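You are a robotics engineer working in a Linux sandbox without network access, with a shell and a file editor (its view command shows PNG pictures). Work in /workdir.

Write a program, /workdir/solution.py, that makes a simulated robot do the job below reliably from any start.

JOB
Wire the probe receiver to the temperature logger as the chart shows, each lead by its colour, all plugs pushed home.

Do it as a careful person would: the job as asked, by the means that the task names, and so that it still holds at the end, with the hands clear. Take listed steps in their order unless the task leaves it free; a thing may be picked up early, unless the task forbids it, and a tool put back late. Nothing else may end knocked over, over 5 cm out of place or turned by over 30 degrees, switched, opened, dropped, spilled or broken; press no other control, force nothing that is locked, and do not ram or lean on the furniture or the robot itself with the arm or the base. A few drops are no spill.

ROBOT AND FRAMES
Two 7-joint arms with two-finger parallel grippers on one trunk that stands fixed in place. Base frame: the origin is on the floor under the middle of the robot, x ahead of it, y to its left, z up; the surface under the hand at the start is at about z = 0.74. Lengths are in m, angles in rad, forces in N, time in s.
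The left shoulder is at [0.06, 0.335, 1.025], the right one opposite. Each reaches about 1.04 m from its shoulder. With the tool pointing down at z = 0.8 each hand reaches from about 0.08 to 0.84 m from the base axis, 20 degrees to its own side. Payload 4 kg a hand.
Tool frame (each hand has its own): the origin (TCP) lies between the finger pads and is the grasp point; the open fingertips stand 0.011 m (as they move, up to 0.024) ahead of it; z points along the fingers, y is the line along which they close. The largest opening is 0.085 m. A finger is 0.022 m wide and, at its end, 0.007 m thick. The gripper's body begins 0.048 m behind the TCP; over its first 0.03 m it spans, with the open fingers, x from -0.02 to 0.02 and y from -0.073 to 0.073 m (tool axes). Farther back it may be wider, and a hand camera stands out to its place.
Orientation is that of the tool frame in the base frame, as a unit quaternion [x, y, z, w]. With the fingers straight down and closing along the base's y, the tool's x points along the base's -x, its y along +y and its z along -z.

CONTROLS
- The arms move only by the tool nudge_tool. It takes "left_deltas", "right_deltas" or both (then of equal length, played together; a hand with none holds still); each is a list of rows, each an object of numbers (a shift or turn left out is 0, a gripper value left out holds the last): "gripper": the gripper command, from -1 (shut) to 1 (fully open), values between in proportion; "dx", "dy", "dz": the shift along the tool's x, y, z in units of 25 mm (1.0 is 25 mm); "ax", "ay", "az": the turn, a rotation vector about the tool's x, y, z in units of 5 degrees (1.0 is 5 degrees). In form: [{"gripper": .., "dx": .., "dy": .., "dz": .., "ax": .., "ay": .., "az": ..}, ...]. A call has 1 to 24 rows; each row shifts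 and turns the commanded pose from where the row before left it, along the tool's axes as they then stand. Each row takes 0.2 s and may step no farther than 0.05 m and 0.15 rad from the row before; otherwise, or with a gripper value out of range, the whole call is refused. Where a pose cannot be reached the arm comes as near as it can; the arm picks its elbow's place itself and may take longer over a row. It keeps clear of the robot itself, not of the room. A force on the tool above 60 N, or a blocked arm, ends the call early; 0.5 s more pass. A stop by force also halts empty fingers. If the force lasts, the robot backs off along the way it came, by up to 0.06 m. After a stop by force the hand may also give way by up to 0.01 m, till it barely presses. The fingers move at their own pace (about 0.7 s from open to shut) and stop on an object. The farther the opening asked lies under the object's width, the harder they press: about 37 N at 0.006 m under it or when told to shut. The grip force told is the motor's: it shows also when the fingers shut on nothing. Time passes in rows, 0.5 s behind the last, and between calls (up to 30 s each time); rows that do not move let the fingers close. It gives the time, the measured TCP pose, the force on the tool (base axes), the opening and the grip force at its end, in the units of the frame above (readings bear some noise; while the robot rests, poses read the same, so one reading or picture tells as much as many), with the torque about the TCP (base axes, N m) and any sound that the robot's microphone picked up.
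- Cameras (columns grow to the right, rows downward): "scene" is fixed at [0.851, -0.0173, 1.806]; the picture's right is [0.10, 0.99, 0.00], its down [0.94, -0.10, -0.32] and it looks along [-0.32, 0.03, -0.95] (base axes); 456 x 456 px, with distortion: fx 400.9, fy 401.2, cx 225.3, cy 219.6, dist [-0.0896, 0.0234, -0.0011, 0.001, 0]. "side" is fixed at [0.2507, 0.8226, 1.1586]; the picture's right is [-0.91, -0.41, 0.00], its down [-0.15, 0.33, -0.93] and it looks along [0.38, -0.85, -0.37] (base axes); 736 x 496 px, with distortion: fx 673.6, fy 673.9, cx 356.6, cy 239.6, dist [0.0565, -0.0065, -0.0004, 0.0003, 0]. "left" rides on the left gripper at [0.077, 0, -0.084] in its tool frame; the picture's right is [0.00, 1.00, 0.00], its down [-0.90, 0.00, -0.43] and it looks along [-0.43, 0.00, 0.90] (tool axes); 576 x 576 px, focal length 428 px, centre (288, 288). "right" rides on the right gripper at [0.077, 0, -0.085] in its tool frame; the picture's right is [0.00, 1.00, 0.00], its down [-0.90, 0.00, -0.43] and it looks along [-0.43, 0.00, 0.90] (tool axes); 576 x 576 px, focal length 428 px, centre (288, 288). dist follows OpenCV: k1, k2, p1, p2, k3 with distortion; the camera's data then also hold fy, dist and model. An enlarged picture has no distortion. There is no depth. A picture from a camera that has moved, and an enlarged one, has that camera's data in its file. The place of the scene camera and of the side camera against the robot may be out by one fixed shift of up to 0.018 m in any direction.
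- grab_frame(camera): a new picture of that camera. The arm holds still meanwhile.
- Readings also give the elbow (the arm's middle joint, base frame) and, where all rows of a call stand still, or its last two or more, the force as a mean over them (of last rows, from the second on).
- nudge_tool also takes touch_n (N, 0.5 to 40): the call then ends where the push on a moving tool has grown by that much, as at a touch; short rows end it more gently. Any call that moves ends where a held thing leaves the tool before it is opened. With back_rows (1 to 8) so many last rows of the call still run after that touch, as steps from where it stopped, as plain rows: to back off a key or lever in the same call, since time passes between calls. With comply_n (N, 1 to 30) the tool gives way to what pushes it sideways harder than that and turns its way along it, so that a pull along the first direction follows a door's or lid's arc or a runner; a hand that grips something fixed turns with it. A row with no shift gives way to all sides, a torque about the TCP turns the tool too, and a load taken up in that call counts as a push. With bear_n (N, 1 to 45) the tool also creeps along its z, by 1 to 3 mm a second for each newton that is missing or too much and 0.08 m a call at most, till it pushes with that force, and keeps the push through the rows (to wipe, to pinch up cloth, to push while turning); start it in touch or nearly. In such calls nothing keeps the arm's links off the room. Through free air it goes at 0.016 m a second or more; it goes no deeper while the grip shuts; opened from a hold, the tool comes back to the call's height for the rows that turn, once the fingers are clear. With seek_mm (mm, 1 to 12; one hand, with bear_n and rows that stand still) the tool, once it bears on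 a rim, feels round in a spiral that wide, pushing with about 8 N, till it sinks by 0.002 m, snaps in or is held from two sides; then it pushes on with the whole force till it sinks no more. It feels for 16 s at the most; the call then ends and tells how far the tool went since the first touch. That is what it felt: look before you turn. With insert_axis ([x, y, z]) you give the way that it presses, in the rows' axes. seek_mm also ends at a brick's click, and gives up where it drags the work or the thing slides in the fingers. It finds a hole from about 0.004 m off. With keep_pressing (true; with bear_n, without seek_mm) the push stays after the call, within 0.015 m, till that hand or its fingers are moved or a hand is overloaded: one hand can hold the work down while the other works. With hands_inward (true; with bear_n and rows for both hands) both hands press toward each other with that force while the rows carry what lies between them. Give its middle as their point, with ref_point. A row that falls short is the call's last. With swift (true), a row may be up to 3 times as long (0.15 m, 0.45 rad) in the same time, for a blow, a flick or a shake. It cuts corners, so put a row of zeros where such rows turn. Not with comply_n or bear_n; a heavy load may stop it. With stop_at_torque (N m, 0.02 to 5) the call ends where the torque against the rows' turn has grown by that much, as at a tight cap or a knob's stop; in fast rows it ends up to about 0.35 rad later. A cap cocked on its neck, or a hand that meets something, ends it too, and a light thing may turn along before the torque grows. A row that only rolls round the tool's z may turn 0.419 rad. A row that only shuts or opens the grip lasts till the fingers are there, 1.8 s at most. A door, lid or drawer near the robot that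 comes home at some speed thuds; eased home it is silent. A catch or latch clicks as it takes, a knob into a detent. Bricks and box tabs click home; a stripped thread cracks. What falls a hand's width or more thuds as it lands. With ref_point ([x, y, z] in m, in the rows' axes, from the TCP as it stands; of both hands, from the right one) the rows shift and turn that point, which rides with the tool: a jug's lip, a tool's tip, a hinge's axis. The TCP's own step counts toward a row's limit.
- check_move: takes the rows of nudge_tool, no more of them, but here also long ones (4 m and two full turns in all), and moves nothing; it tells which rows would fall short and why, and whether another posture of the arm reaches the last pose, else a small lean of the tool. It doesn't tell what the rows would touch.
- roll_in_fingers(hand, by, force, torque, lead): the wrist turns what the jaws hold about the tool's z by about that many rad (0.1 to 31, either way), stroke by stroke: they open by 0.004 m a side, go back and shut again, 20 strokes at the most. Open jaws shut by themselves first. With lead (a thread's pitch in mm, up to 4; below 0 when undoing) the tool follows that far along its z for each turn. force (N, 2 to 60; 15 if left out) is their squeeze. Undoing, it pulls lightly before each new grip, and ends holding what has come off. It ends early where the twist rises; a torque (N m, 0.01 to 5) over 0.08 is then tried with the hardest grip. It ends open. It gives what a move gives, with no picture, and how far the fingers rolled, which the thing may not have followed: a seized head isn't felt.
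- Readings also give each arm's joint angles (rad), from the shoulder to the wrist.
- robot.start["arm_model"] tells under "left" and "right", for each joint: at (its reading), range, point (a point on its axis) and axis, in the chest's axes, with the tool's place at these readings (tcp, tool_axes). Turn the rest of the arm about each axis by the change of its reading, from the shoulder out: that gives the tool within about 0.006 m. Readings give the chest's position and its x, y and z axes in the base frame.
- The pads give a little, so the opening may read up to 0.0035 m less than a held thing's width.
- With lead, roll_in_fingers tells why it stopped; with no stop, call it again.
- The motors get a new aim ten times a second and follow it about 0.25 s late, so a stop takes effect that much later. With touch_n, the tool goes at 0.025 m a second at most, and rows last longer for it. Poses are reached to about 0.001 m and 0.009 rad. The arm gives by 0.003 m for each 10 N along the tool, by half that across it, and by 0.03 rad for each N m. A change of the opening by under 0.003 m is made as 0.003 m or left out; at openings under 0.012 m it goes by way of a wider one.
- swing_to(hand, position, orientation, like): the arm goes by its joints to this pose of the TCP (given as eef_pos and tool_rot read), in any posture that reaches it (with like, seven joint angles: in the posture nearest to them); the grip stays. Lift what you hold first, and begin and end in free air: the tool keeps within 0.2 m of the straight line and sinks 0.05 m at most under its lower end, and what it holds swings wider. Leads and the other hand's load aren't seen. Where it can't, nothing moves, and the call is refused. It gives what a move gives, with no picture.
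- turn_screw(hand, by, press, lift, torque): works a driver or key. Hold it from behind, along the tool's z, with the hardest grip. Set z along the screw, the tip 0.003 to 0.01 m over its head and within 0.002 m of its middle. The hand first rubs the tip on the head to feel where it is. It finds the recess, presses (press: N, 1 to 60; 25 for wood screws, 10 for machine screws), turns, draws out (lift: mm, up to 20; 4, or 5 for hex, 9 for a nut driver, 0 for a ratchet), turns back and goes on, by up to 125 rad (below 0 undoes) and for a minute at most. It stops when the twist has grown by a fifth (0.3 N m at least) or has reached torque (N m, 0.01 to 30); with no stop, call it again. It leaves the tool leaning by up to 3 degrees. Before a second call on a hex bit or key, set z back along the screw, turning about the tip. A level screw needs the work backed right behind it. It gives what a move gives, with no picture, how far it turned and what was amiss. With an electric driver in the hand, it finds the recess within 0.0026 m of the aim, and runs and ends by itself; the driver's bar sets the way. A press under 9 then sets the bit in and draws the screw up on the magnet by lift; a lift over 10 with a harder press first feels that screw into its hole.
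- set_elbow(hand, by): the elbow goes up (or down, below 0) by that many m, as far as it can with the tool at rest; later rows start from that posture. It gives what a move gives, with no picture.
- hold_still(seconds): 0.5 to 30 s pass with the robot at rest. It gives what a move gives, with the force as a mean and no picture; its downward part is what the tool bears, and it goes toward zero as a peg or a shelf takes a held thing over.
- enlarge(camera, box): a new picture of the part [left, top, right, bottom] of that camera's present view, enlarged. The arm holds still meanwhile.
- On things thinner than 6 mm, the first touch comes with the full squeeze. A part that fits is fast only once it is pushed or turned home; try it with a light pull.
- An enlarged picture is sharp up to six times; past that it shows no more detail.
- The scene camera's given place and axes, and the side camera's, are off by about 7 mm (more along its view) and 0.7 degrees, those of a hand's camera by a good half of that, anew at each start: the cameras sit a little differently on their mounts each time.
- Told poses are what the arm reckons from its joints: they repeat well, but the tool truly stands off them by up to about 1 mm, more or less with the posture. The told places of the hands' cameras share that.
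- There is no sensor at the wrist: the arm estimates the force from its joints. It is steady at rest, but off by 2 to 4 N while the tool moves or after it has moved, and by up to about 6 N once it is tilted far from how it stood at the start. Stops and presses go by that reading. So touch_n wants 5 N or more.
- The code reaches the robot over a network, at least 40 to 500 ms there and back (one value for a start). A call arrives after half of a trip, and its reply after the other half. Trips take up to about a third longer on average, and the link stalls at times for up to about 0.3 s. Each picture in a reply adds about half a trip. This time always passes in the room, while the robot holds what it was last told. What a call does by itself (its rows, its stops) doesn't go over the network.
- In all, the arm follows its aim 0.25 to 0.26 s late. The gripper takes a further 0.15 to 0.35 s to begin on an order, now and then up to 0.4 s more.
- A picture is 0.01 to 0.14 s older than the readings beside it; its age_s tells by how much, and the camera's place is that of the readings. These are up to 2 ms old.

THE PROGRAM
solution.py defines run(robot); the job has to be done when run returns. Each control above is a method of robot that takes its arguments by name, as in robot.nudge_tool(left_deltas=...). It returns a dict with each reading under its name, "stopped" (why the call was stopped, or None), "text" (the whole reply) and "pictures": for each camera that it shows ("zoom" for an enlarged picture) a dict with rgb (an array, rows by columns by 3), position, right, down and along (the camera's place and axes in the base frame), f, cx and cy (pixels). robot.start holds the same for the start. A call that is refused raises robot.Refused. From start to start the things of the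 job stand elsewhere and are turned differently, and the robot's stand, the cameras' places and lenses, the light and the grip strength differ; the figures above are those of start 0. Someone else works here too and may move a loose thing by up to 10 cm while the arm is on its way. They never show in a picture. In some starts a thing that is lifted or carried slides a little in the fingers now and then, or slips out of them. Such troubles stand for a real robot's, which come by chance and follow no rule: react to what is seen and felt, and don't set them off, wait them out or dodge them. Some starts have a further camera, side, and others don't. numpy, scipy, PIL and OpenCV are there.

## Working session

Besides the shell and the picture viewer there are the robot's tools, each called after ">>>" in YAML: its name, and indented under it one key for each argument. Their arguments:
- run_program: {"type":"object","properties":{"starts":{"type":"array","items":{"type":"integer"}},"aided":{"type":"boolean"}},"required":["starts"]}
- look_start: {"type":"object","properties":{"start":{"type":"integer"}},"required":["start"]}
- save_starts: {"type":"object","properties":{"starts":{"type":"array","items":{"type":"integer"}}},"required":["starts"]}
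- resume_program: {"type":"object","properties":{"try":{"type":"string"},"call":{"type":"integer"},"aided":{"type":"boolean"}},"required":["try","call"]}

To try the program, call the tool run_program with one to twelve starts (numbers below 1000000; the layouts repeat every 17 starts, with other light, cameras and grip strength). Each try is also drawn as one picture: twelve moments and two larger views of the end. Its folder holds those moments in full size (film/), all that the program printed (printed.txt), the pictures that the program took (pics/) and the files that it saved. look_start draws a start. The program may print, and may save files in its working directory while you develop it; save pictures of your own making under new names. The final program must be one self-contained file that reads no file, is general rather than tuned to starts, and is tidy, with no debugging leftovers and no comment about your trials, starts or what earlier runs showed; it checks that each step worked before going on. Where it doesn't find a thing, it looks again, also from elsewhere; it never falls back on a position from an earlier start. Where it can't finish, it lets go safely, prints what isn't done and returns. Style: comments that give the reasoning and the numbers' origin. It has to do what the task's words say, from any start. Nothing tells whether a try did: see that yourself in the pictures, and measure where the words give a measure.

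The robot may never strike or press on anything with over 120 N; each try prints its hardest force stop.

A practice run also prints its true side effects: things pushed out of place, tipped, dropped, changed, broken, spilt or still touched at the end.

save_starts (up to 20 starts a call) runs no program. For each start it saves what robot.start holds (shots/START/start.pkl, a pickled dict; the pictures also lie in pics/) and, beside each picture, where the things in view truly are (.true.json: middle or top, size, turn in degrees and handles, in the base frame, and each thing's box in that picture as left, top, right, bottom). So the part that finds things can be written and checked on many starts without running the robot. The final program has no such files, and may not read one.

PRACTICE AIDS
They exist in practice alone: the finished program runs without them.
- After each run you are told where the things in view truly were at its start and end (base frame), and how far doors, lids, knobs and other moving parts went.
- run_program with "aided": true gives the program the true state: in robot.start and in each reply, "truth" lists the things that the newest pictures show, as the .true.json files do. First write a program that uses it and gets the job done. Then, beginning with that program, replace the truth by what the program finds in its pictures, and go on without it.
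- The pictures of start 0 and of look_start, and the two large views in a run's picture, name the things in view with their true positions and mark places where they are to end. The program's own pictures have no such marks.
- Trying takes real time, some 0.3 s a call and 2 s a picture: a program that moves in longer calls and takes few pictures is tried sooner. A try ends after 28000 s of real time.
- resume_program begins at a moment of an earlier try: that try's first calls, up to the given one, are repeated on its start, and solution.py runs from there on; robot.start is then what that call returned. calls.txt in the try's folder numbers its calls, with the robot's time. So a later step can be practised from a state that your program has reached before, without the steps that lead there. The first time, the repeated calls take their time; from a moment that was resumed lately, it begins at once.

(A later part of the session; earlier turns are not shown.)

>>> run_program:
  starts: [49,66,17,18,19,21,22,23,24,25,26,27]

```text
start 49: the program ran to its end; ended at 1073 s after 533 calls; force stops 0; side effects: none; picture: runs/041_start49/film.png
truly, at the start (base frame, m): red lead middle [0.772, -0.289, 0.742]; red plug middle [0.923, -0.284, 0.747], turned -88.0 degrees; red plug middle [0.62, -0.294, 0.747], turned -88.0 degrees; orange lead middle [0.635, 0.141, 0.742]; orange plug middle [0.786, 0.148, 0.747], turned -87.0 degrees; orange plug middle [0.483, 0.134, 0.747], turned -87.0 degrees; purple lead middle [0.814, 0.23, 0.742]; purple plug middle [0.964, 0.211, 0.747], turned -97.0 degrees; purple plug middle [0.663, 0.25, 0.747], turned -98.0 degrees; blue lead middle [0.609, -0.224, 0.742]; blue plug middle [0.76, -0.235,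 0.747], turned -94.0 degrees; blue plug middle [0.458, -0.212, 0.747], turned -95.0 degrees; white lead middle [0.584, 0.391, 0.742]; white plug middle [0.724, 0.448, 0.747], turned -68.0 degrees; white plug middle [0.443, 0.335, 0.747], turned -68.0 degrees; yellow lead middle [0.663, 0.216, 0.742]
truly, at the end (base frame, m): red lead middle [0.682, 0.022, 0.858]; red plug middle [0.712, 0.061, 0.793], turned 0.0 degrees; red plug middle [0.603, 0.023, 0.793], turned -95.0 degrees; orange lead middle [0.652, 0.016, 0.846]; orange plug middle [0.712, 0.023, 0.793], turned -1.0 degrees; orange plug middle [0.606, 0.061, 0.793], turned 174.0 degrees; purple lead middle [0.637, -0.078, 0.86]; purple plug middle [0.712, -0.015, 0.793], turned -1.0 degrees; purple plug middle [0.594, -0.091, 0.793], turned 175.0 degrees; blue lead middle [0.681, -0.072, 0.844]; blue plug middle [0.712, -0.053, 0.793], turned -2.0 degrees; blue plug middle [0.6, -0.015, 0.793], turned 175.0 degrees; white lead middle [0.631, -0.067, 0.866]; white plug middle [0.711, -0.091, 0.793], turned -4.0 degrees; white plug middle [0.597, -0.053, 0.793], turned 86.0 degrees; yellow lead middle [0.629, -0.167, 0.867]
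All leads are wired as the chart shows.

start 66: the program ran to its end; ended at 964 s after 549 calls; force stops 0; side effects: none; picture: runs/041_start66/film.png
truly, at the start (base frame, m): red lead middle [0.772, -0.289, 0.742]; red plug middle [0.923, -0.284, 0.747], turned -88.0 degrees; red plug middle [0.62, -0.294, 0.747], turned -88.0 degrees; orange lead middle [0.635, 0.141, 0.742]; orange plug middle [0.786, 0.148, 0.747], turned -87.0 degrees; orange plug middle [0.483, 0.134, 0.747], turned -87.0 degrees; purple lead middle [0.814, 0.23, 0.742]; purple plug middle [0.964, 0.211, 0.747], turned -97.0 degrees; purple plug middle [0.663, 0.25, 0.747], turned -98.0 degrees; blue lead middle [0.609, -0.224, 0.742]; blue plug middle [0.76, -0.235, 0.747], turned -94.0 degrees; blue plug middle [0.458, -0.212, 0.747], turned -95.0 degrees; white lead middle [0.584, 0.391, 0.742]; white plug middle [0.724, 0.448, 0.747], turned -68.0 degrees; white plug middle [0.443, 0.335, 0.747], turned -68.0 degrees; yellow lead middle [0.663, 0.216, 0.742]
truly, at the end (base frame, m): red lead middle [0.686, 0.019, 0.851]; red plug middle [0.712, 0.061, 0.793], turned -1.0 degrees; red plug middle [0.603, 0.023, 0.793], turned -94.0 degrees; orange lead middle [0.644, -0.004, 0.851]; orange plug middle [0.712, 0.023, 0.793], turned -1.0 degrees; orange plug middle [0.606, 0.061, 0.793], turned 177.0 degrees; purple lead middle [0.653, -0.046, 0.851]; purple plug middle [0.594, -0.091, 0.793], turned 174.0 degrees; purple plug middle [0.712, -0.015, 0.793], turned 89.0 degrees; blue lead middle [0.681, -0.072, 0.846]; blue plug middle [0.712, -0.053, 0.793], turned -2.0 degrees; blue plug middle [0.6, -0.015, 0.793], turned 176.0 degrees; white lead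 middle [0.632, -0.062, 0.864]; white plug middle [0.711, -0.091, 0.793], turned -4.0 degrees; white plug middle [0.597, -0.053, 0.793], turned 87.0 degrees; yellow lead middle [0.629, -0.167, 0.868]
All leads are wired as the chart shows.

start 17: the program ran to its end; ended at 939 s after 519 calls; force stops 0; side effects: none; picture: runs/041_start17/film.png
truly, at the start (base frame, m): red lead middle [0.619, -0.327, 0.742]; red plug middle [0.77, -0.341, 0.747], turned -95.0 degrees; red plug middle [0.468, -0.314, 0.747], turned -95.0 degrees; orange lead middle [0.575, 0.19, 0.742]; orange plug middle [0.726, 0.196, 0.747], turned -88.0 degrees; orange plug middle [0.423, 0.183, 0.747], turned -88.0 degrees; purple lead middle [0.725, 0.249, 0.743]; purple plug middle [0.87, 0.205, 0.747], turned -108.0 degrees; purple plug middle [0.576, 0.286, 0.747], turned -102.0 degrees; blue lead middle [0.629, -0.275, 0.742]; blue plug middle [0.778, -0.302, 0.747], turned -100.0 degrees; blue plug middle [0.479, -0.248, 0.747], turned -100.0 degrees; white lead middle [0.585, 0.363, 0.742]; white plug middle [0.728, 0.413, 0.747], turned -71.0 degrees; white plug middle [0.443, 0.312, 0.747], turned -71.0 degrees; yellow lead middle [0.619, 0.237, 0.743]
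truly, at the end (base frame, m): red lead middle [0.636, 0.036, 0.863]; red plug middle [0.553, 0.016, 0.793], turned 96.0 degrees; red plug middle [0.66, 0.064, 0.793], turned -179.0 degrees; orange lead middle [0.594, -0.006, 0.818]; orange plug middle [0.66, 0.026, 0.793], turned 0.0 degrees; orange plug middle [0.549, 0.053, 0.793], turned -174.0 degrees; purple lead middle [0.599, -0.085, 0.86]; purple plug middle [0.66, -0.012, 0.793], turned -1.0 degrees; purple plug middle [0.564, -0.098, 0.793], turned -174.0 degrees; blue lead middle [0.606, -0.006, 0.809]; blue plug middle [0.557, -0.022, 0.793], turned 96.0 degrees; blue plug middle [0.66, -0.05, 0.793], turned 86.0 degrees; white lead middle [0.576, -0.094, 0.861]; white plug middle [0.66, -0.088, 0.793], turned -2.0 degrees; white plug middle [0.56, -0.06, 0.793], turned -176.0 degrees; yellow lead middle [0.594, -0.176, 0.868]
All leads are wired as the chart shows.

start 18: the program ran to its end; ended at 962 s after 547 calls; force stops 0; side effects: none; picture: runs/041_start18/film.png
truly, at the start (base frame, m): red lead middle [0.549, -0.399, 0.742]; red plug middle [0.69, -0.345, 0.747], turned -69.0 degrees; red plug middle [0.407, -0.454, 0.747], turned -69.0 degrees; orange lead middle [0.552, 0.213, 0.743]; orange plug middle [0.703, 0.211, 0.747], turned -92.0 degrees; orange plug middle [0.401, 0.214, 0.747], turned -91.0 degrees; purple lead middle [0.733, 0.251, 0.749]; purple plug middle [0.884, 0.247, 0.747], turned -92.0 degrees; purple plug middle [0.581, 0.257, 0.747], turned -92.0 degrees; blue lead middle [0.538, -0.236, 0.743]; blue plug middle [0.686, -0.271, 0.747], turned -105.0 degrees; blue plug middle [0.39, -0.202, 0.747], turned -103.0 degrees; white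 lead middle [0.75, 0.363, 0.742]; white plug middle [0.897, 0.328, 0.747], turned -103.0 degrees; white plug middle [0.602, 0.397, 0.747], turned -103.0 degrees; yellow lead middle [0.662, 0.254, 0.743]
truly, at the end (base frame, m): red lead middle [0.625, 0.032, 0.866]; red plug middle [0.557, 0.044, 0.793], turned 91.0 degrees; red plug middle [0.66, 0.06, 0.793], turned 88.0 degrees; orange lead middle [0.581, 0.056, 0.862]; orange plug middle [0.659, 0.022, 0.793], turned -2.0 degrees; orange plug middle [0.556, 0.082, 0.793], turned 177.0 degrees; purple lead middle [0.596, -0.067, 0.872]; purple plug middle [0.658, -0.016, 0.793], turned -3.0 degrees; purple plug middle [0.56, -0.07, 0.793], turned -178.0 degrees; blue lead middle [0.624, -0.036, 0.86]; blue plug middle [0.657, -0.054, 0.793], turned -3.0 degrees; blue plug middle [0.558, 0.006, 0.793], turned -89.0 degrees; white lead middle [0.573, -0.074, 0.863]; white plug middle [0.657, -0.092, 0.793], turned -5.0 degrees; white plug middle [0.559, -0.032, 0.793], turned 179.0 degrees; yellow lead middle [0.621, -0.112, 0.857]
All leads are wired as the chart shows.

start 19: the program ran to its end; ended at 1012 s after 541 calls; force stops 0; side effects: none; picture: runs/041_start19/film.png
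truly, at the start (base frame, m): red lead middle [0.774, -0.258, 0.742]; red plug middle [0.918, -0.304, 0.747], turned -108.0 degrees; red plug middle [0.629, -0.212, 0.747], turned -108.0 degrees; orange lead middle [0.557, 0.225, 0.744]; orange plug middle [0.709, 0.233, 0.747], turned -90.0 degrees; orange plug middle [0.406, 0.228, 0.747], turned -89.0 degrees; purple lead middle [0.664, 0.291, 0.742]; purple plug middle [0.815, 0.298, 0.747], turned -87.0 degrees; purple plug middle [0.512, 0.284, 0.747], turned -87.0 degrees; blue lead middle [0.597, -0.254, 0.742]; blue plug middle [0.748, -0.262, 0.747], turned -93.0 degrees; blue plug middle [0.446, -0.245, 0.747], turned -93.0 degrees; white lead middle [0.576, 0.383, 0.742]; white plug middle [0.725, 0.358, 0.747], turned -99.0 degrees; white plug middle [0.426, 0.408, 0.747], turned -99.0 degrees; yellow lead middle [0.661, 0.215, 0.742]
truly, at the end (base frame, m): red lead middle [0.648, 0.037, 0.848]; red plug middle [0.667, 0.08, 0.793], turned 0.0 degrees; red plug middle [0.56, 0.033, 0.793], turned -89.0 degrees; orange lead middle [0.599, 0.006, 0.832]; orange plug middle [0.668, 0.042, 0.793], turned 0.0 degrees; orange plug middle [0.559, 0.071, 0.793], turned -178.0 degrees; purple lead middle [0.6, -0.064, 0.864]; purple plug middle [0.668, 0.004, 0.793], turned 0.0 degrees; purple plug middle [0.563, -0.081, 0.793], turned -178.0 degrees; blue lead middle [0.633, -0.044, 0.847]; blue plug middle [0.561, -0.005, 0.793], turned 88.0 degrees; blue plug middle [0.668, -0.034, 0.793], turned 90.0 degrees; white lead middle [0.582, -0.076, 0.861]; white plug middle [0.669, -0.072, 0.793], turned -2.0 degrees; white plug middle [0.562, -0.043, 0.793], turned 179.0 degrees; yellow lead middle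 [0.594, -0.158, 0.865]
All leads are wired as the chart shows.

start 21: the program ran to its end; ended at 1072 s after 505 calls; force stops 0; side effects: none; picture: runs/041_start21/film.png
truly, at the start (base frame, m): red lead middle [0.636, -0.282, 0.744]; red plug middle [0.782, -0.234, 0.747], turned -77.0 degrees; red plug middle [0.493, -0.338, 0.747], turned -70.0 degrees; orange lead middle [0.711, 0.29, 0.742]; orange plug middle [0.862, 0.307, 0.747], turned -84.0 degrees; orange plug middle [0.561, 0.274, 0.747], turned -84.0 degrees; purple lead middle [0.779, 0.378, 0.742]; purple plug middle [0.928, 0.354, 0.747], turned -99.0 degrees; purple plug middle [0.629, 0.402, 0.747], turned -99.0 degrees; blue lead middle [0.629, -0.173, 0.742]; blue plug middle [0.78, -0.17, 0.747], turned -89.0 degrees; blue plug middle [0.477, -0.175, 0.747], turned -89.0 degrees; white lead middle [0.697, 0.48, 0.742]; white plug middle [0.84, 0.53, 0.747], turned -71.0 degrees; white plug middle [0.554, 0.43, 0.747], turned -71.0 degrees; yellow lead middle [0.576, 0.339, 0.742]
truly, at the end (base frame, m): red lead middle [0.704, 0.155, 0.858]; red plug middle [0.621, 0.142, 0.793], turned 92.0 degrees; red plug middle [0.722, 0.173, 0.793], turned -178.0 degrees; orange lead middle [0.698, 0.172, 0.844]; orange plug middle [0.619, 0.179, 0.793], turned -179.0 degrees; orange plug middle [0.723, 0.135, 0.793], turned 1.0 degrees; purple lead middle [0.659, 0.032, 0.863]; purple plug middle [0.724, 0.097, 0.793], turned 1.0 degrees; purple plug middle [0.624, 0.027, 0.793], turned -178.0 degrees; blue lead middle [0.676, 0.057, 0.857]; blue plug middle [0.621, 0.103, 0.793], turned 88.0 degrees; blue plug middle [0.725, 0.059, 0.793], turned 63.0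 degrees; white lead middle [0.641, 0.026, 0.863]; white plug middle [0.727, 0.021, 0.793], turned -1.0 degrees; white plug middle [0.622, 0.065, 0.793], turned 180.0 degrees; yellow lead middle [0.651, -0.06, 0.861]
All leads are wired as the chart shows.

start 22: the program ran to its end; ended at 982 s after 534 calls; force stops 0; side effects: none; picture: runs/041_start22/film.png
truly, at the start (base frame, m): red lead middle [0.557, -0.414, 0.742]; red plug middle [0.701, -0.458, 0.747], turned -107.0 degrees; red plug middle [0.412, -0.368, 0.747], turned -107.0 degrees; orange lead middle [0.589, 0.178, 0.743]; orange plug middle [0.737, 0.21, 0.748], turned -78.0 degrees; orange plug middle [0.441, 0.146, 0.747], turned -78.0 degrees; purple lead middle [0.566, 0.327, 0.742]; purple plug middle [0.715, 0.29, 0.747], turned -103.0 degrees; purple plug middle [0.415, 0.359, 0.747], turned -98.0 degrees; blue lead middle [0.575, -0.227, 0.742]; blue plug middle [0.717, -0.279, 0.747], turned -110.0 degrees; blue plug middle [0.433, -0.174, 0.747], turned -110.0 degrees; white lead middle [0.561, 0.326, 0.744]; white plug middle [0.699, 0.36, 0.747], turned -82.0 degrees; white plug middle [0.421, 0.279, 0.747], turned -74.0 degrees; yellow lead middle [0.715, 0.239, 0.743]
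truly, at the end (base frame, m): red lead middle [0.665, 0.058, 0.857]; red plug middle [0.578, 0.051, 0.793], turned 90.0 degrees; red plug middle [0.688, 0.082, 0.793], turned -179.0 degrees; orange lead middle [0.654, 0.079, 0.84]; orange plug middle [0.578, 0.089, 0.793], turned 179.0 degrees; orange plug middle [0.688, 0.044, 0.793], turned -1.0 degrees; purple lead middle [0.64, -0.012, 0.858]; purple plug middle [0.578, -0.063, 0.793], turned 178.0 degrees; purple plug middle [0.688, 0.006, 0.793], turned 89.0 degrees; blue lead middle [0.647, -0.024, 0.862]; blue plug middle [0.578, 0.013, 0.793], turned 88.0 degrees; blue plug middle [0.689, -0.032, 0.793], turned 91.0 degrees; white lead middle [0.612, -0.093, 0.832]; white plug middle [0.689, -0.07, 0.793], turned -1.0 degrees; white plug middle [0.578, -0.025, 0.793], turned -179.0 degrees; yellow lead middle [0.611, -0.151, 0.865]
All leads are wired as the chart shows.

start 23: the program ran to its end; ended at 933 s after 538 calls; force stops 0; side effects: none; picture: runs/041_start23/film.png
truly, at the start (base frame, m): red lead middle [0.699, -0.272, 0.742]; red plug middle [0.84, -0.325, 0.747], turned -110.0 degrees; red plug middle [0.557, -0.219, 0.747], turned -111.0 degrees; orange lead middle [0.633, 0.194, 0.742]; orange plug middle [0.783, 0.208, 0.747], turned -85.0 degrees; orange plug middle [0.482, 0.18, 0.747], turned -85.0 degrees; purple lead middle [0.739, 0.255, 0.742]; purple plug middle [0.89, 0.257, 0.747], turned -89.0 degrees; purple plug middle [0.587, 0.254, 0.747], turned -89.0 degrees; blue lead middle [0.592, -0.248, 0.744]; blue plug middle [0.738, -0.211, 0.747], turned -74.0 degrees; blue plug middle [0.443, -0.281, 0.747], turned -77.0 degrees; white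 lead middle [0.736, 0.372, 0.742]; white plug middle [0.878, 0.322, 0.747], turned -109.0 degrees; white plug middle [0.592, 0.423, 0.747], turned -109.0 degrees; yellow lead middle [0.544, 0.281, 0.742]
truly, at the end (base frame, m): red lead middle [0.642, 0.066, 0.86]; red plug middle [0.56, 0.051, 0.793], turned 89.0 degrees; red plug middle [0.654, 0.087, 0.793], turned -174.0 degrees; orange lead middle [0.633, 0.083, 0.844]; orange plug middle [0.56, 0.089, 0.793], turned -180.0 degrees; orange plug middle [0.658, 0.049, 0.793], turned 5.0 degrees; purple lead middle [0.617, -0.01, 0.856]; purple plug middle [0.563, -0.063, 0.793], turned -180.0 degrees; purple plug middle [0.662, 0.011, 0.793], turned 95.0 degrees; blue lead middle [0.629, -0.023, 0.865]; blue plug middle [0.562, 0.013, 0.793], turned 89.0 degrees; blue plug middle [0.666, -0.026, 0.793], turned 96.0 degrees; white lead middle [0.599, -0.093, 0.831]; white plug middle [0.67, -0.064, 0.793], turned 5.0 degrees; white plug middle [0.563, -0.025, 0.793], turned -178.0 degrees; yellow lead middle [0.597, -0.145, 0.865]
All leads are wired as the chart shows.

start 24: the program ran to its end; ended at 953 s after 545 calls; force stops 0; side effects: none; picture: runs/041_start24/film.png
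truly, at the start (base frame, m): red lead middle [0.55, -0.287, 0.743]; red plug middle [0.702, -0.278, 0.747], turned -89.0 degrees; red plug middle [0.398, -0.298, 0.747], turned -86.0 degrees; orange lead middle [0.645, 0.198, 0.743]; orange plug middle [0.797, 0.19, 0.747], turned -93.0 degrees; orange plug middle [0.494, 0.206, 0.747], turned -93.0 degrees; purple lead middle [0.565, 0.333, 0.743]; purple plug middle [0.715, 0.324, 0.747], turned -94.0 degrees; purple plug middle [0.414, 0.342, 0.747], turned -93.0 degrees; blue lead middle [0.669, -0.304, 0.743]; blue plug middle [0.82, -0.297, 0.747], turned -88.0 degrees; blue plug middle [0.516, -0.309, 0.747], turned -89.0 degrees; white lead middle [0.621, 0.355, 0.743]; white plug middle [0.763, 0.408, 0.747], turned -70.0 degrees; white plug middle [0.479, 0.301, 0.747], turned -69.0 degrees; yellow lead middle [0.755, 0.204, 0.743]
truly, at the end (base frame, m): red lead middle [0.639, 0.042, 0.859]; red plug middle [0.557, 0.033, 0.793], turned 92.0 degrees; red plug middle [0.65, 0.064, 0.793], turned 179.0 degrees; orange lead middle [0.623, 0.062, 0.839]; orange plug middle [0.555, 0.071, 0.793], turned -179.0 degrees; orange plug middle [0.65, 0.026, 0.793], turned -2.0 degrees; purple lead middle [0.614, -0.066, 0.86]; purple plug middle [0.649, -0.012, 0.793], turned 178.0 degrees; purple plug middle [0.56, -0.081, 0.793], turned 93.0 degrees; blue lead middle [0.625, -0.057, 0.85]; blue plug middle [0.648, -0.05, 0.793], turned -2.0 degrees; blue plug middle [0.558, -0.005, 0.793], turned -91.0 degrees; white lead middle [0.577, -0.07, 0.867]; white plug middle [0.648, -0.088, 0.793], turned -3.0 degrees; white plug middle [0.559, -0.043, 0.793], turned 179.0 degrees; yellow lead middle [0.606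, -0.12, 0.851]
All leads are wired as the chart shows.

start 25: the program ran to its end; ended at 928 s after 523 calls; force stops 0; side effects: none; picture: runs/041_start25/film.png
truly, at the start (base frame, m): red lead middle [0.597, -0.349, 0.742]; red plug middle [0.747, -0.335, 0.747], turned -85.0 degrees; red plug middle [0.446, -0.363, 0.747], turned -85.0 degrees; orange lead middle [0.58, 0.225, 0.744]; orange plug middle [0.723, 0.203, 0.747], turned -103.0 degrees; orange plug middle [0.433, 0.24, 0.747], turned -96.0 degrees; purple lead middle [0.696, 0.244, 0.742]; purple plug middle [0.837, 0.198, 0.747], turned -108.0 degrees; purple plug middle [0.557, 0.292, 0.747], turned -112.0 degrees; blue lead middle [0.547, -0.249, 0.742]; blue plug middle [0.696, -0.276, 0.747], turned -100.0 degrees; blue plug middle [0.398, -0.222, 0.747], turned -100.0 degrees; white lead middle [0.526, 0.401, 0.742]; white plug middle [0.676, 0.38, 0.747], turned -98.0 degrees; white plug middle [0.375, 0.421, 0.747], turned -98.0 degrees; yellow lead middle [0.595, 0.319, 0.742]
truly, at the end (base frame, m): red lead middle [0.647, 0.041, 0.857]; red plug middle [0.56, 0.021, 0.793], turned 90.0 degrees; red plug middle [0.664, 0.071, 0.793], turned 179.0 degrees; orange lead middle [0.645, 0.07, 0.853]; orange plug middle [0.559, 0.059, 0.793], turned 179.0 degrees; orange plug middle [0.663, 0.033, 0.793], turned -2.0 degrees; purple lead middle [0.613, -0.03, 0.854]; purple plug middle [0.559, -0.093, 0.793], turned 178.0 degrees; purple plug middle [0.662, -0.005, 0.793], turned 87.0 degrees; blue lead middle [0.622, -0.037, 0.868]; blue plug middle [0.559, -0.017, 0.793], turned 91.0 degrees; blue plug middle [0.661, -0.043, 0.793], turned 88.0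 degrees; white lead middle [0.594, -0.053, 0.842]; white plug middle [0.659, -0.081, 0.793], turned -4.0 degrees; white plug middle [0.559, -0.055, 0.793], turned 87.0 degrees; yellow lead middle [0.594, -0.123, 0.823]
All leads are wired as the chart shows.

start 26: the program ran to its end; ended at 1039 s after 581 calls; force stops 0; side effects: none; picture: runs/041_start26/film.png
truly, at the start (base frame, m): red lead middle [0.588, -0.148, 0.742]; red plug middle [0.739, -0.152, 0.747], turned -92.0 degrees; red plug middle [0.436, -0.143, 0.747], turned -92.0 degrees; orange lead middle [0.622, 0.229, 0.742]; orange plug middle [0.77, 0.221, 0.747], turned -89.0 degrees; orange plug middle [0.467, 0.217, 0.747], turned -89.0 degrees; purple lead middle [0.615, 0.392, 0.742]; purple plug middle [0.763, 0.409, 0.747], turned -78.0 degrees; purple plug middle [0.466, 0.348, 0.747], turned -78.0 degrees; blue lead middle [0.75, -0.188, 0.743]; blue plug middle [0.899, -0.204, 0.747], turned -105.0 degrees; blue plug middle [0.607, -0.124, 0.747], turned -105.0 degrees; white lead middle [0.786, 0.471, 0.742]; white plug middle [0.936, 0.493, 0.747], turned -81.0 degrees; white plug middle [0.636, 0.449, 0.747], turned -82.0 degrees; yellow lead middle [0.743, 0.335, 0.742]
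truly, at the end (base frame, m): red lead middle [0.692, 0.122, 0.852]; red plug middle [0.704, 0.151, 0.793], turned 5.0 degrees; red plug middle [0.618, 0.137, 0.793], turned -89.0 degrees; orange lead middle [0.675, 0.155, 0.833]; orange plug middle [0.618, 0.175, 0.793], turned -180.0 degrees; orange plug middle [0.706, 0.113, 0.793], turned 3.0 degrees; purple lead middle [0.643, 0.019, 0.861]; purple plug middle [0.709, 0.076, 0.793], turned 3.0 degrees; purple plug middle [0.618, 0.023, 0.793], turned 180.0 degrees; blue lead middle [0.66, 0.036, 0.814]; blue plug middle [0.712, 0.038, 0.793], turned -88.0 degrees; blue plug middle [0.618, 0.099, 0.793], turned -94.0 degrees; white lead middle [0.633, 0.018, 0.862]; white plug middle [0.715, 0.0, 0.793], turned 1.0 degrees; white plug middle [0.618, 0.061, 0.793], turned 177.0 degrees; yellow lead middle [0.645, -0.072, 0.869]
All leads are wired as the chart shows.

start 27: the program ran to its end; ended at 1272 s after 593 calls; force stops 0; side effects: none; picture: runs/041_start27/film.png
truly, at the start (base frame, m): red lead middle [0.596, -0.342, 0.742]; red plug middle [0.746, -0.324, 0.747], turned -83.0 degrees; red plug middle [0.445, -0.36, 0.747], turned -83.0 degrees; orange lead middle [0.673, 0.194, 0.742]; orange plug middle [0.824, 0.194, 0.747], turned -89.0 degrees; orange plug middle [0.521, 0.191, 0.747], turned -88.0 degrees; purple lead middle [0.557, 0.261, 0.742]; purple plug middle [0.707, 0.235, 0.747], turned -100.0 degrees; purple plug middle [0.408, 0.286, 0.747], turned -100.0 degrees; blue lead middle [0.578, -0.213, 0.742]; blue plug middle [0.728, -0.228, 0.747], turned -96.0 degrees; blue plug middle [0.427, -0.198, 0.747], turned -96.0 degrees; white lead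 middle [0.688, 0.392, 0.742]; white plug middle [0.832, 0.344, 0.747], turned -109.0 degrees; white plug middle [0.545, 0.44, 0.747], turned -109.0 degrees; yellow lead middle [0.532, 0.141, 0.743]
truly, at the end (base frame, m): red lead middle [0.625, 0.046, 0.864]; red plug middle [0.554, 0.045, 0.793], turned 93.0 degrees; red plug middle [0.654, 0.066, 0.793], turned 93.0 degrees; orange lead middle [0.628, 0.059, 0.824]; orange plug middle [0.551, 0.083, 0.793], turned -176.0 degrees; orange plug middle [0.657, 0.029, 0.793], turned 3.0 degrees; purple lead middle [0.595, -0.07, 0.865]; purple plug middle [0.66, -0.009, 0.793], turned 3.0 degrees; purple plug middle [0.561, -0.069, 0.793], turned -176.0 degrees; blue lead middle [0.616, -0.044, 0.855]; blue plug middle [0.662, -0.047, 0.793], turned 2.0 degrees; blue plug middle [0.556, 0.007, 0.793], turned -88.0 degrees; white lead middle [0.581, -0.066, 0.864]; white plug middle [0.665, -0.085, 0.793], turned 0.0 degrees; white plug middle [0.559, -0.031, 0.793], turned 180.0 degrees; yellow lead middle [0.595, -0.163, 0.866]
Not done: the purple plug is not seen home in the logger.
```

```bash
cd /workdir && ls && ls runs | tail -20 && ./fs.sh 041_start* 2>&1 | tail -60
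```

```text
__pycache__
at.py
body.txt
build.sh
dev.py
ed.py
exp1.py
final.py
fs.sh
kin0.py
last.py
lib0.py
lint.py
pics
probe.py
res.py
runs
shots
sm.sh
solution.py
src
src_old022
src_old024
src_old025
src_old026
src_old028
start0
strip.py
t1.py
t10.py
t11.py
t12.py
t13.py
t14.py
t15.py
t16.py
t17.py
t18.py
t19.py
t2.py
t20.py
t21.py
t22.py
t3.py
t4.py
t5.py
t6.py
t7.py
t8.py
t9.py
tr.sh
v
zs.py
033_start32
034_start32
035_start32
036_start32
037_start32
038_start32
039_start32
040_start32
041_start17
041_start18
041_start19
041_start21
041_start22
041_start23
041_start24
041_start25
041_start26
041_start27
041_start49
041_start66
tail: option used in invalid context -- 1
./fs.sh: line 3: runs/041_start*/printed.txt: No such file or directory
## 041_start*  | 
Traceback (most recent call last):
  File "<stdin>", line 4, in <module>
FileNotFoundError: [Errno 2] No such file or directory: 'runs/041_start*/trace.txt'
```

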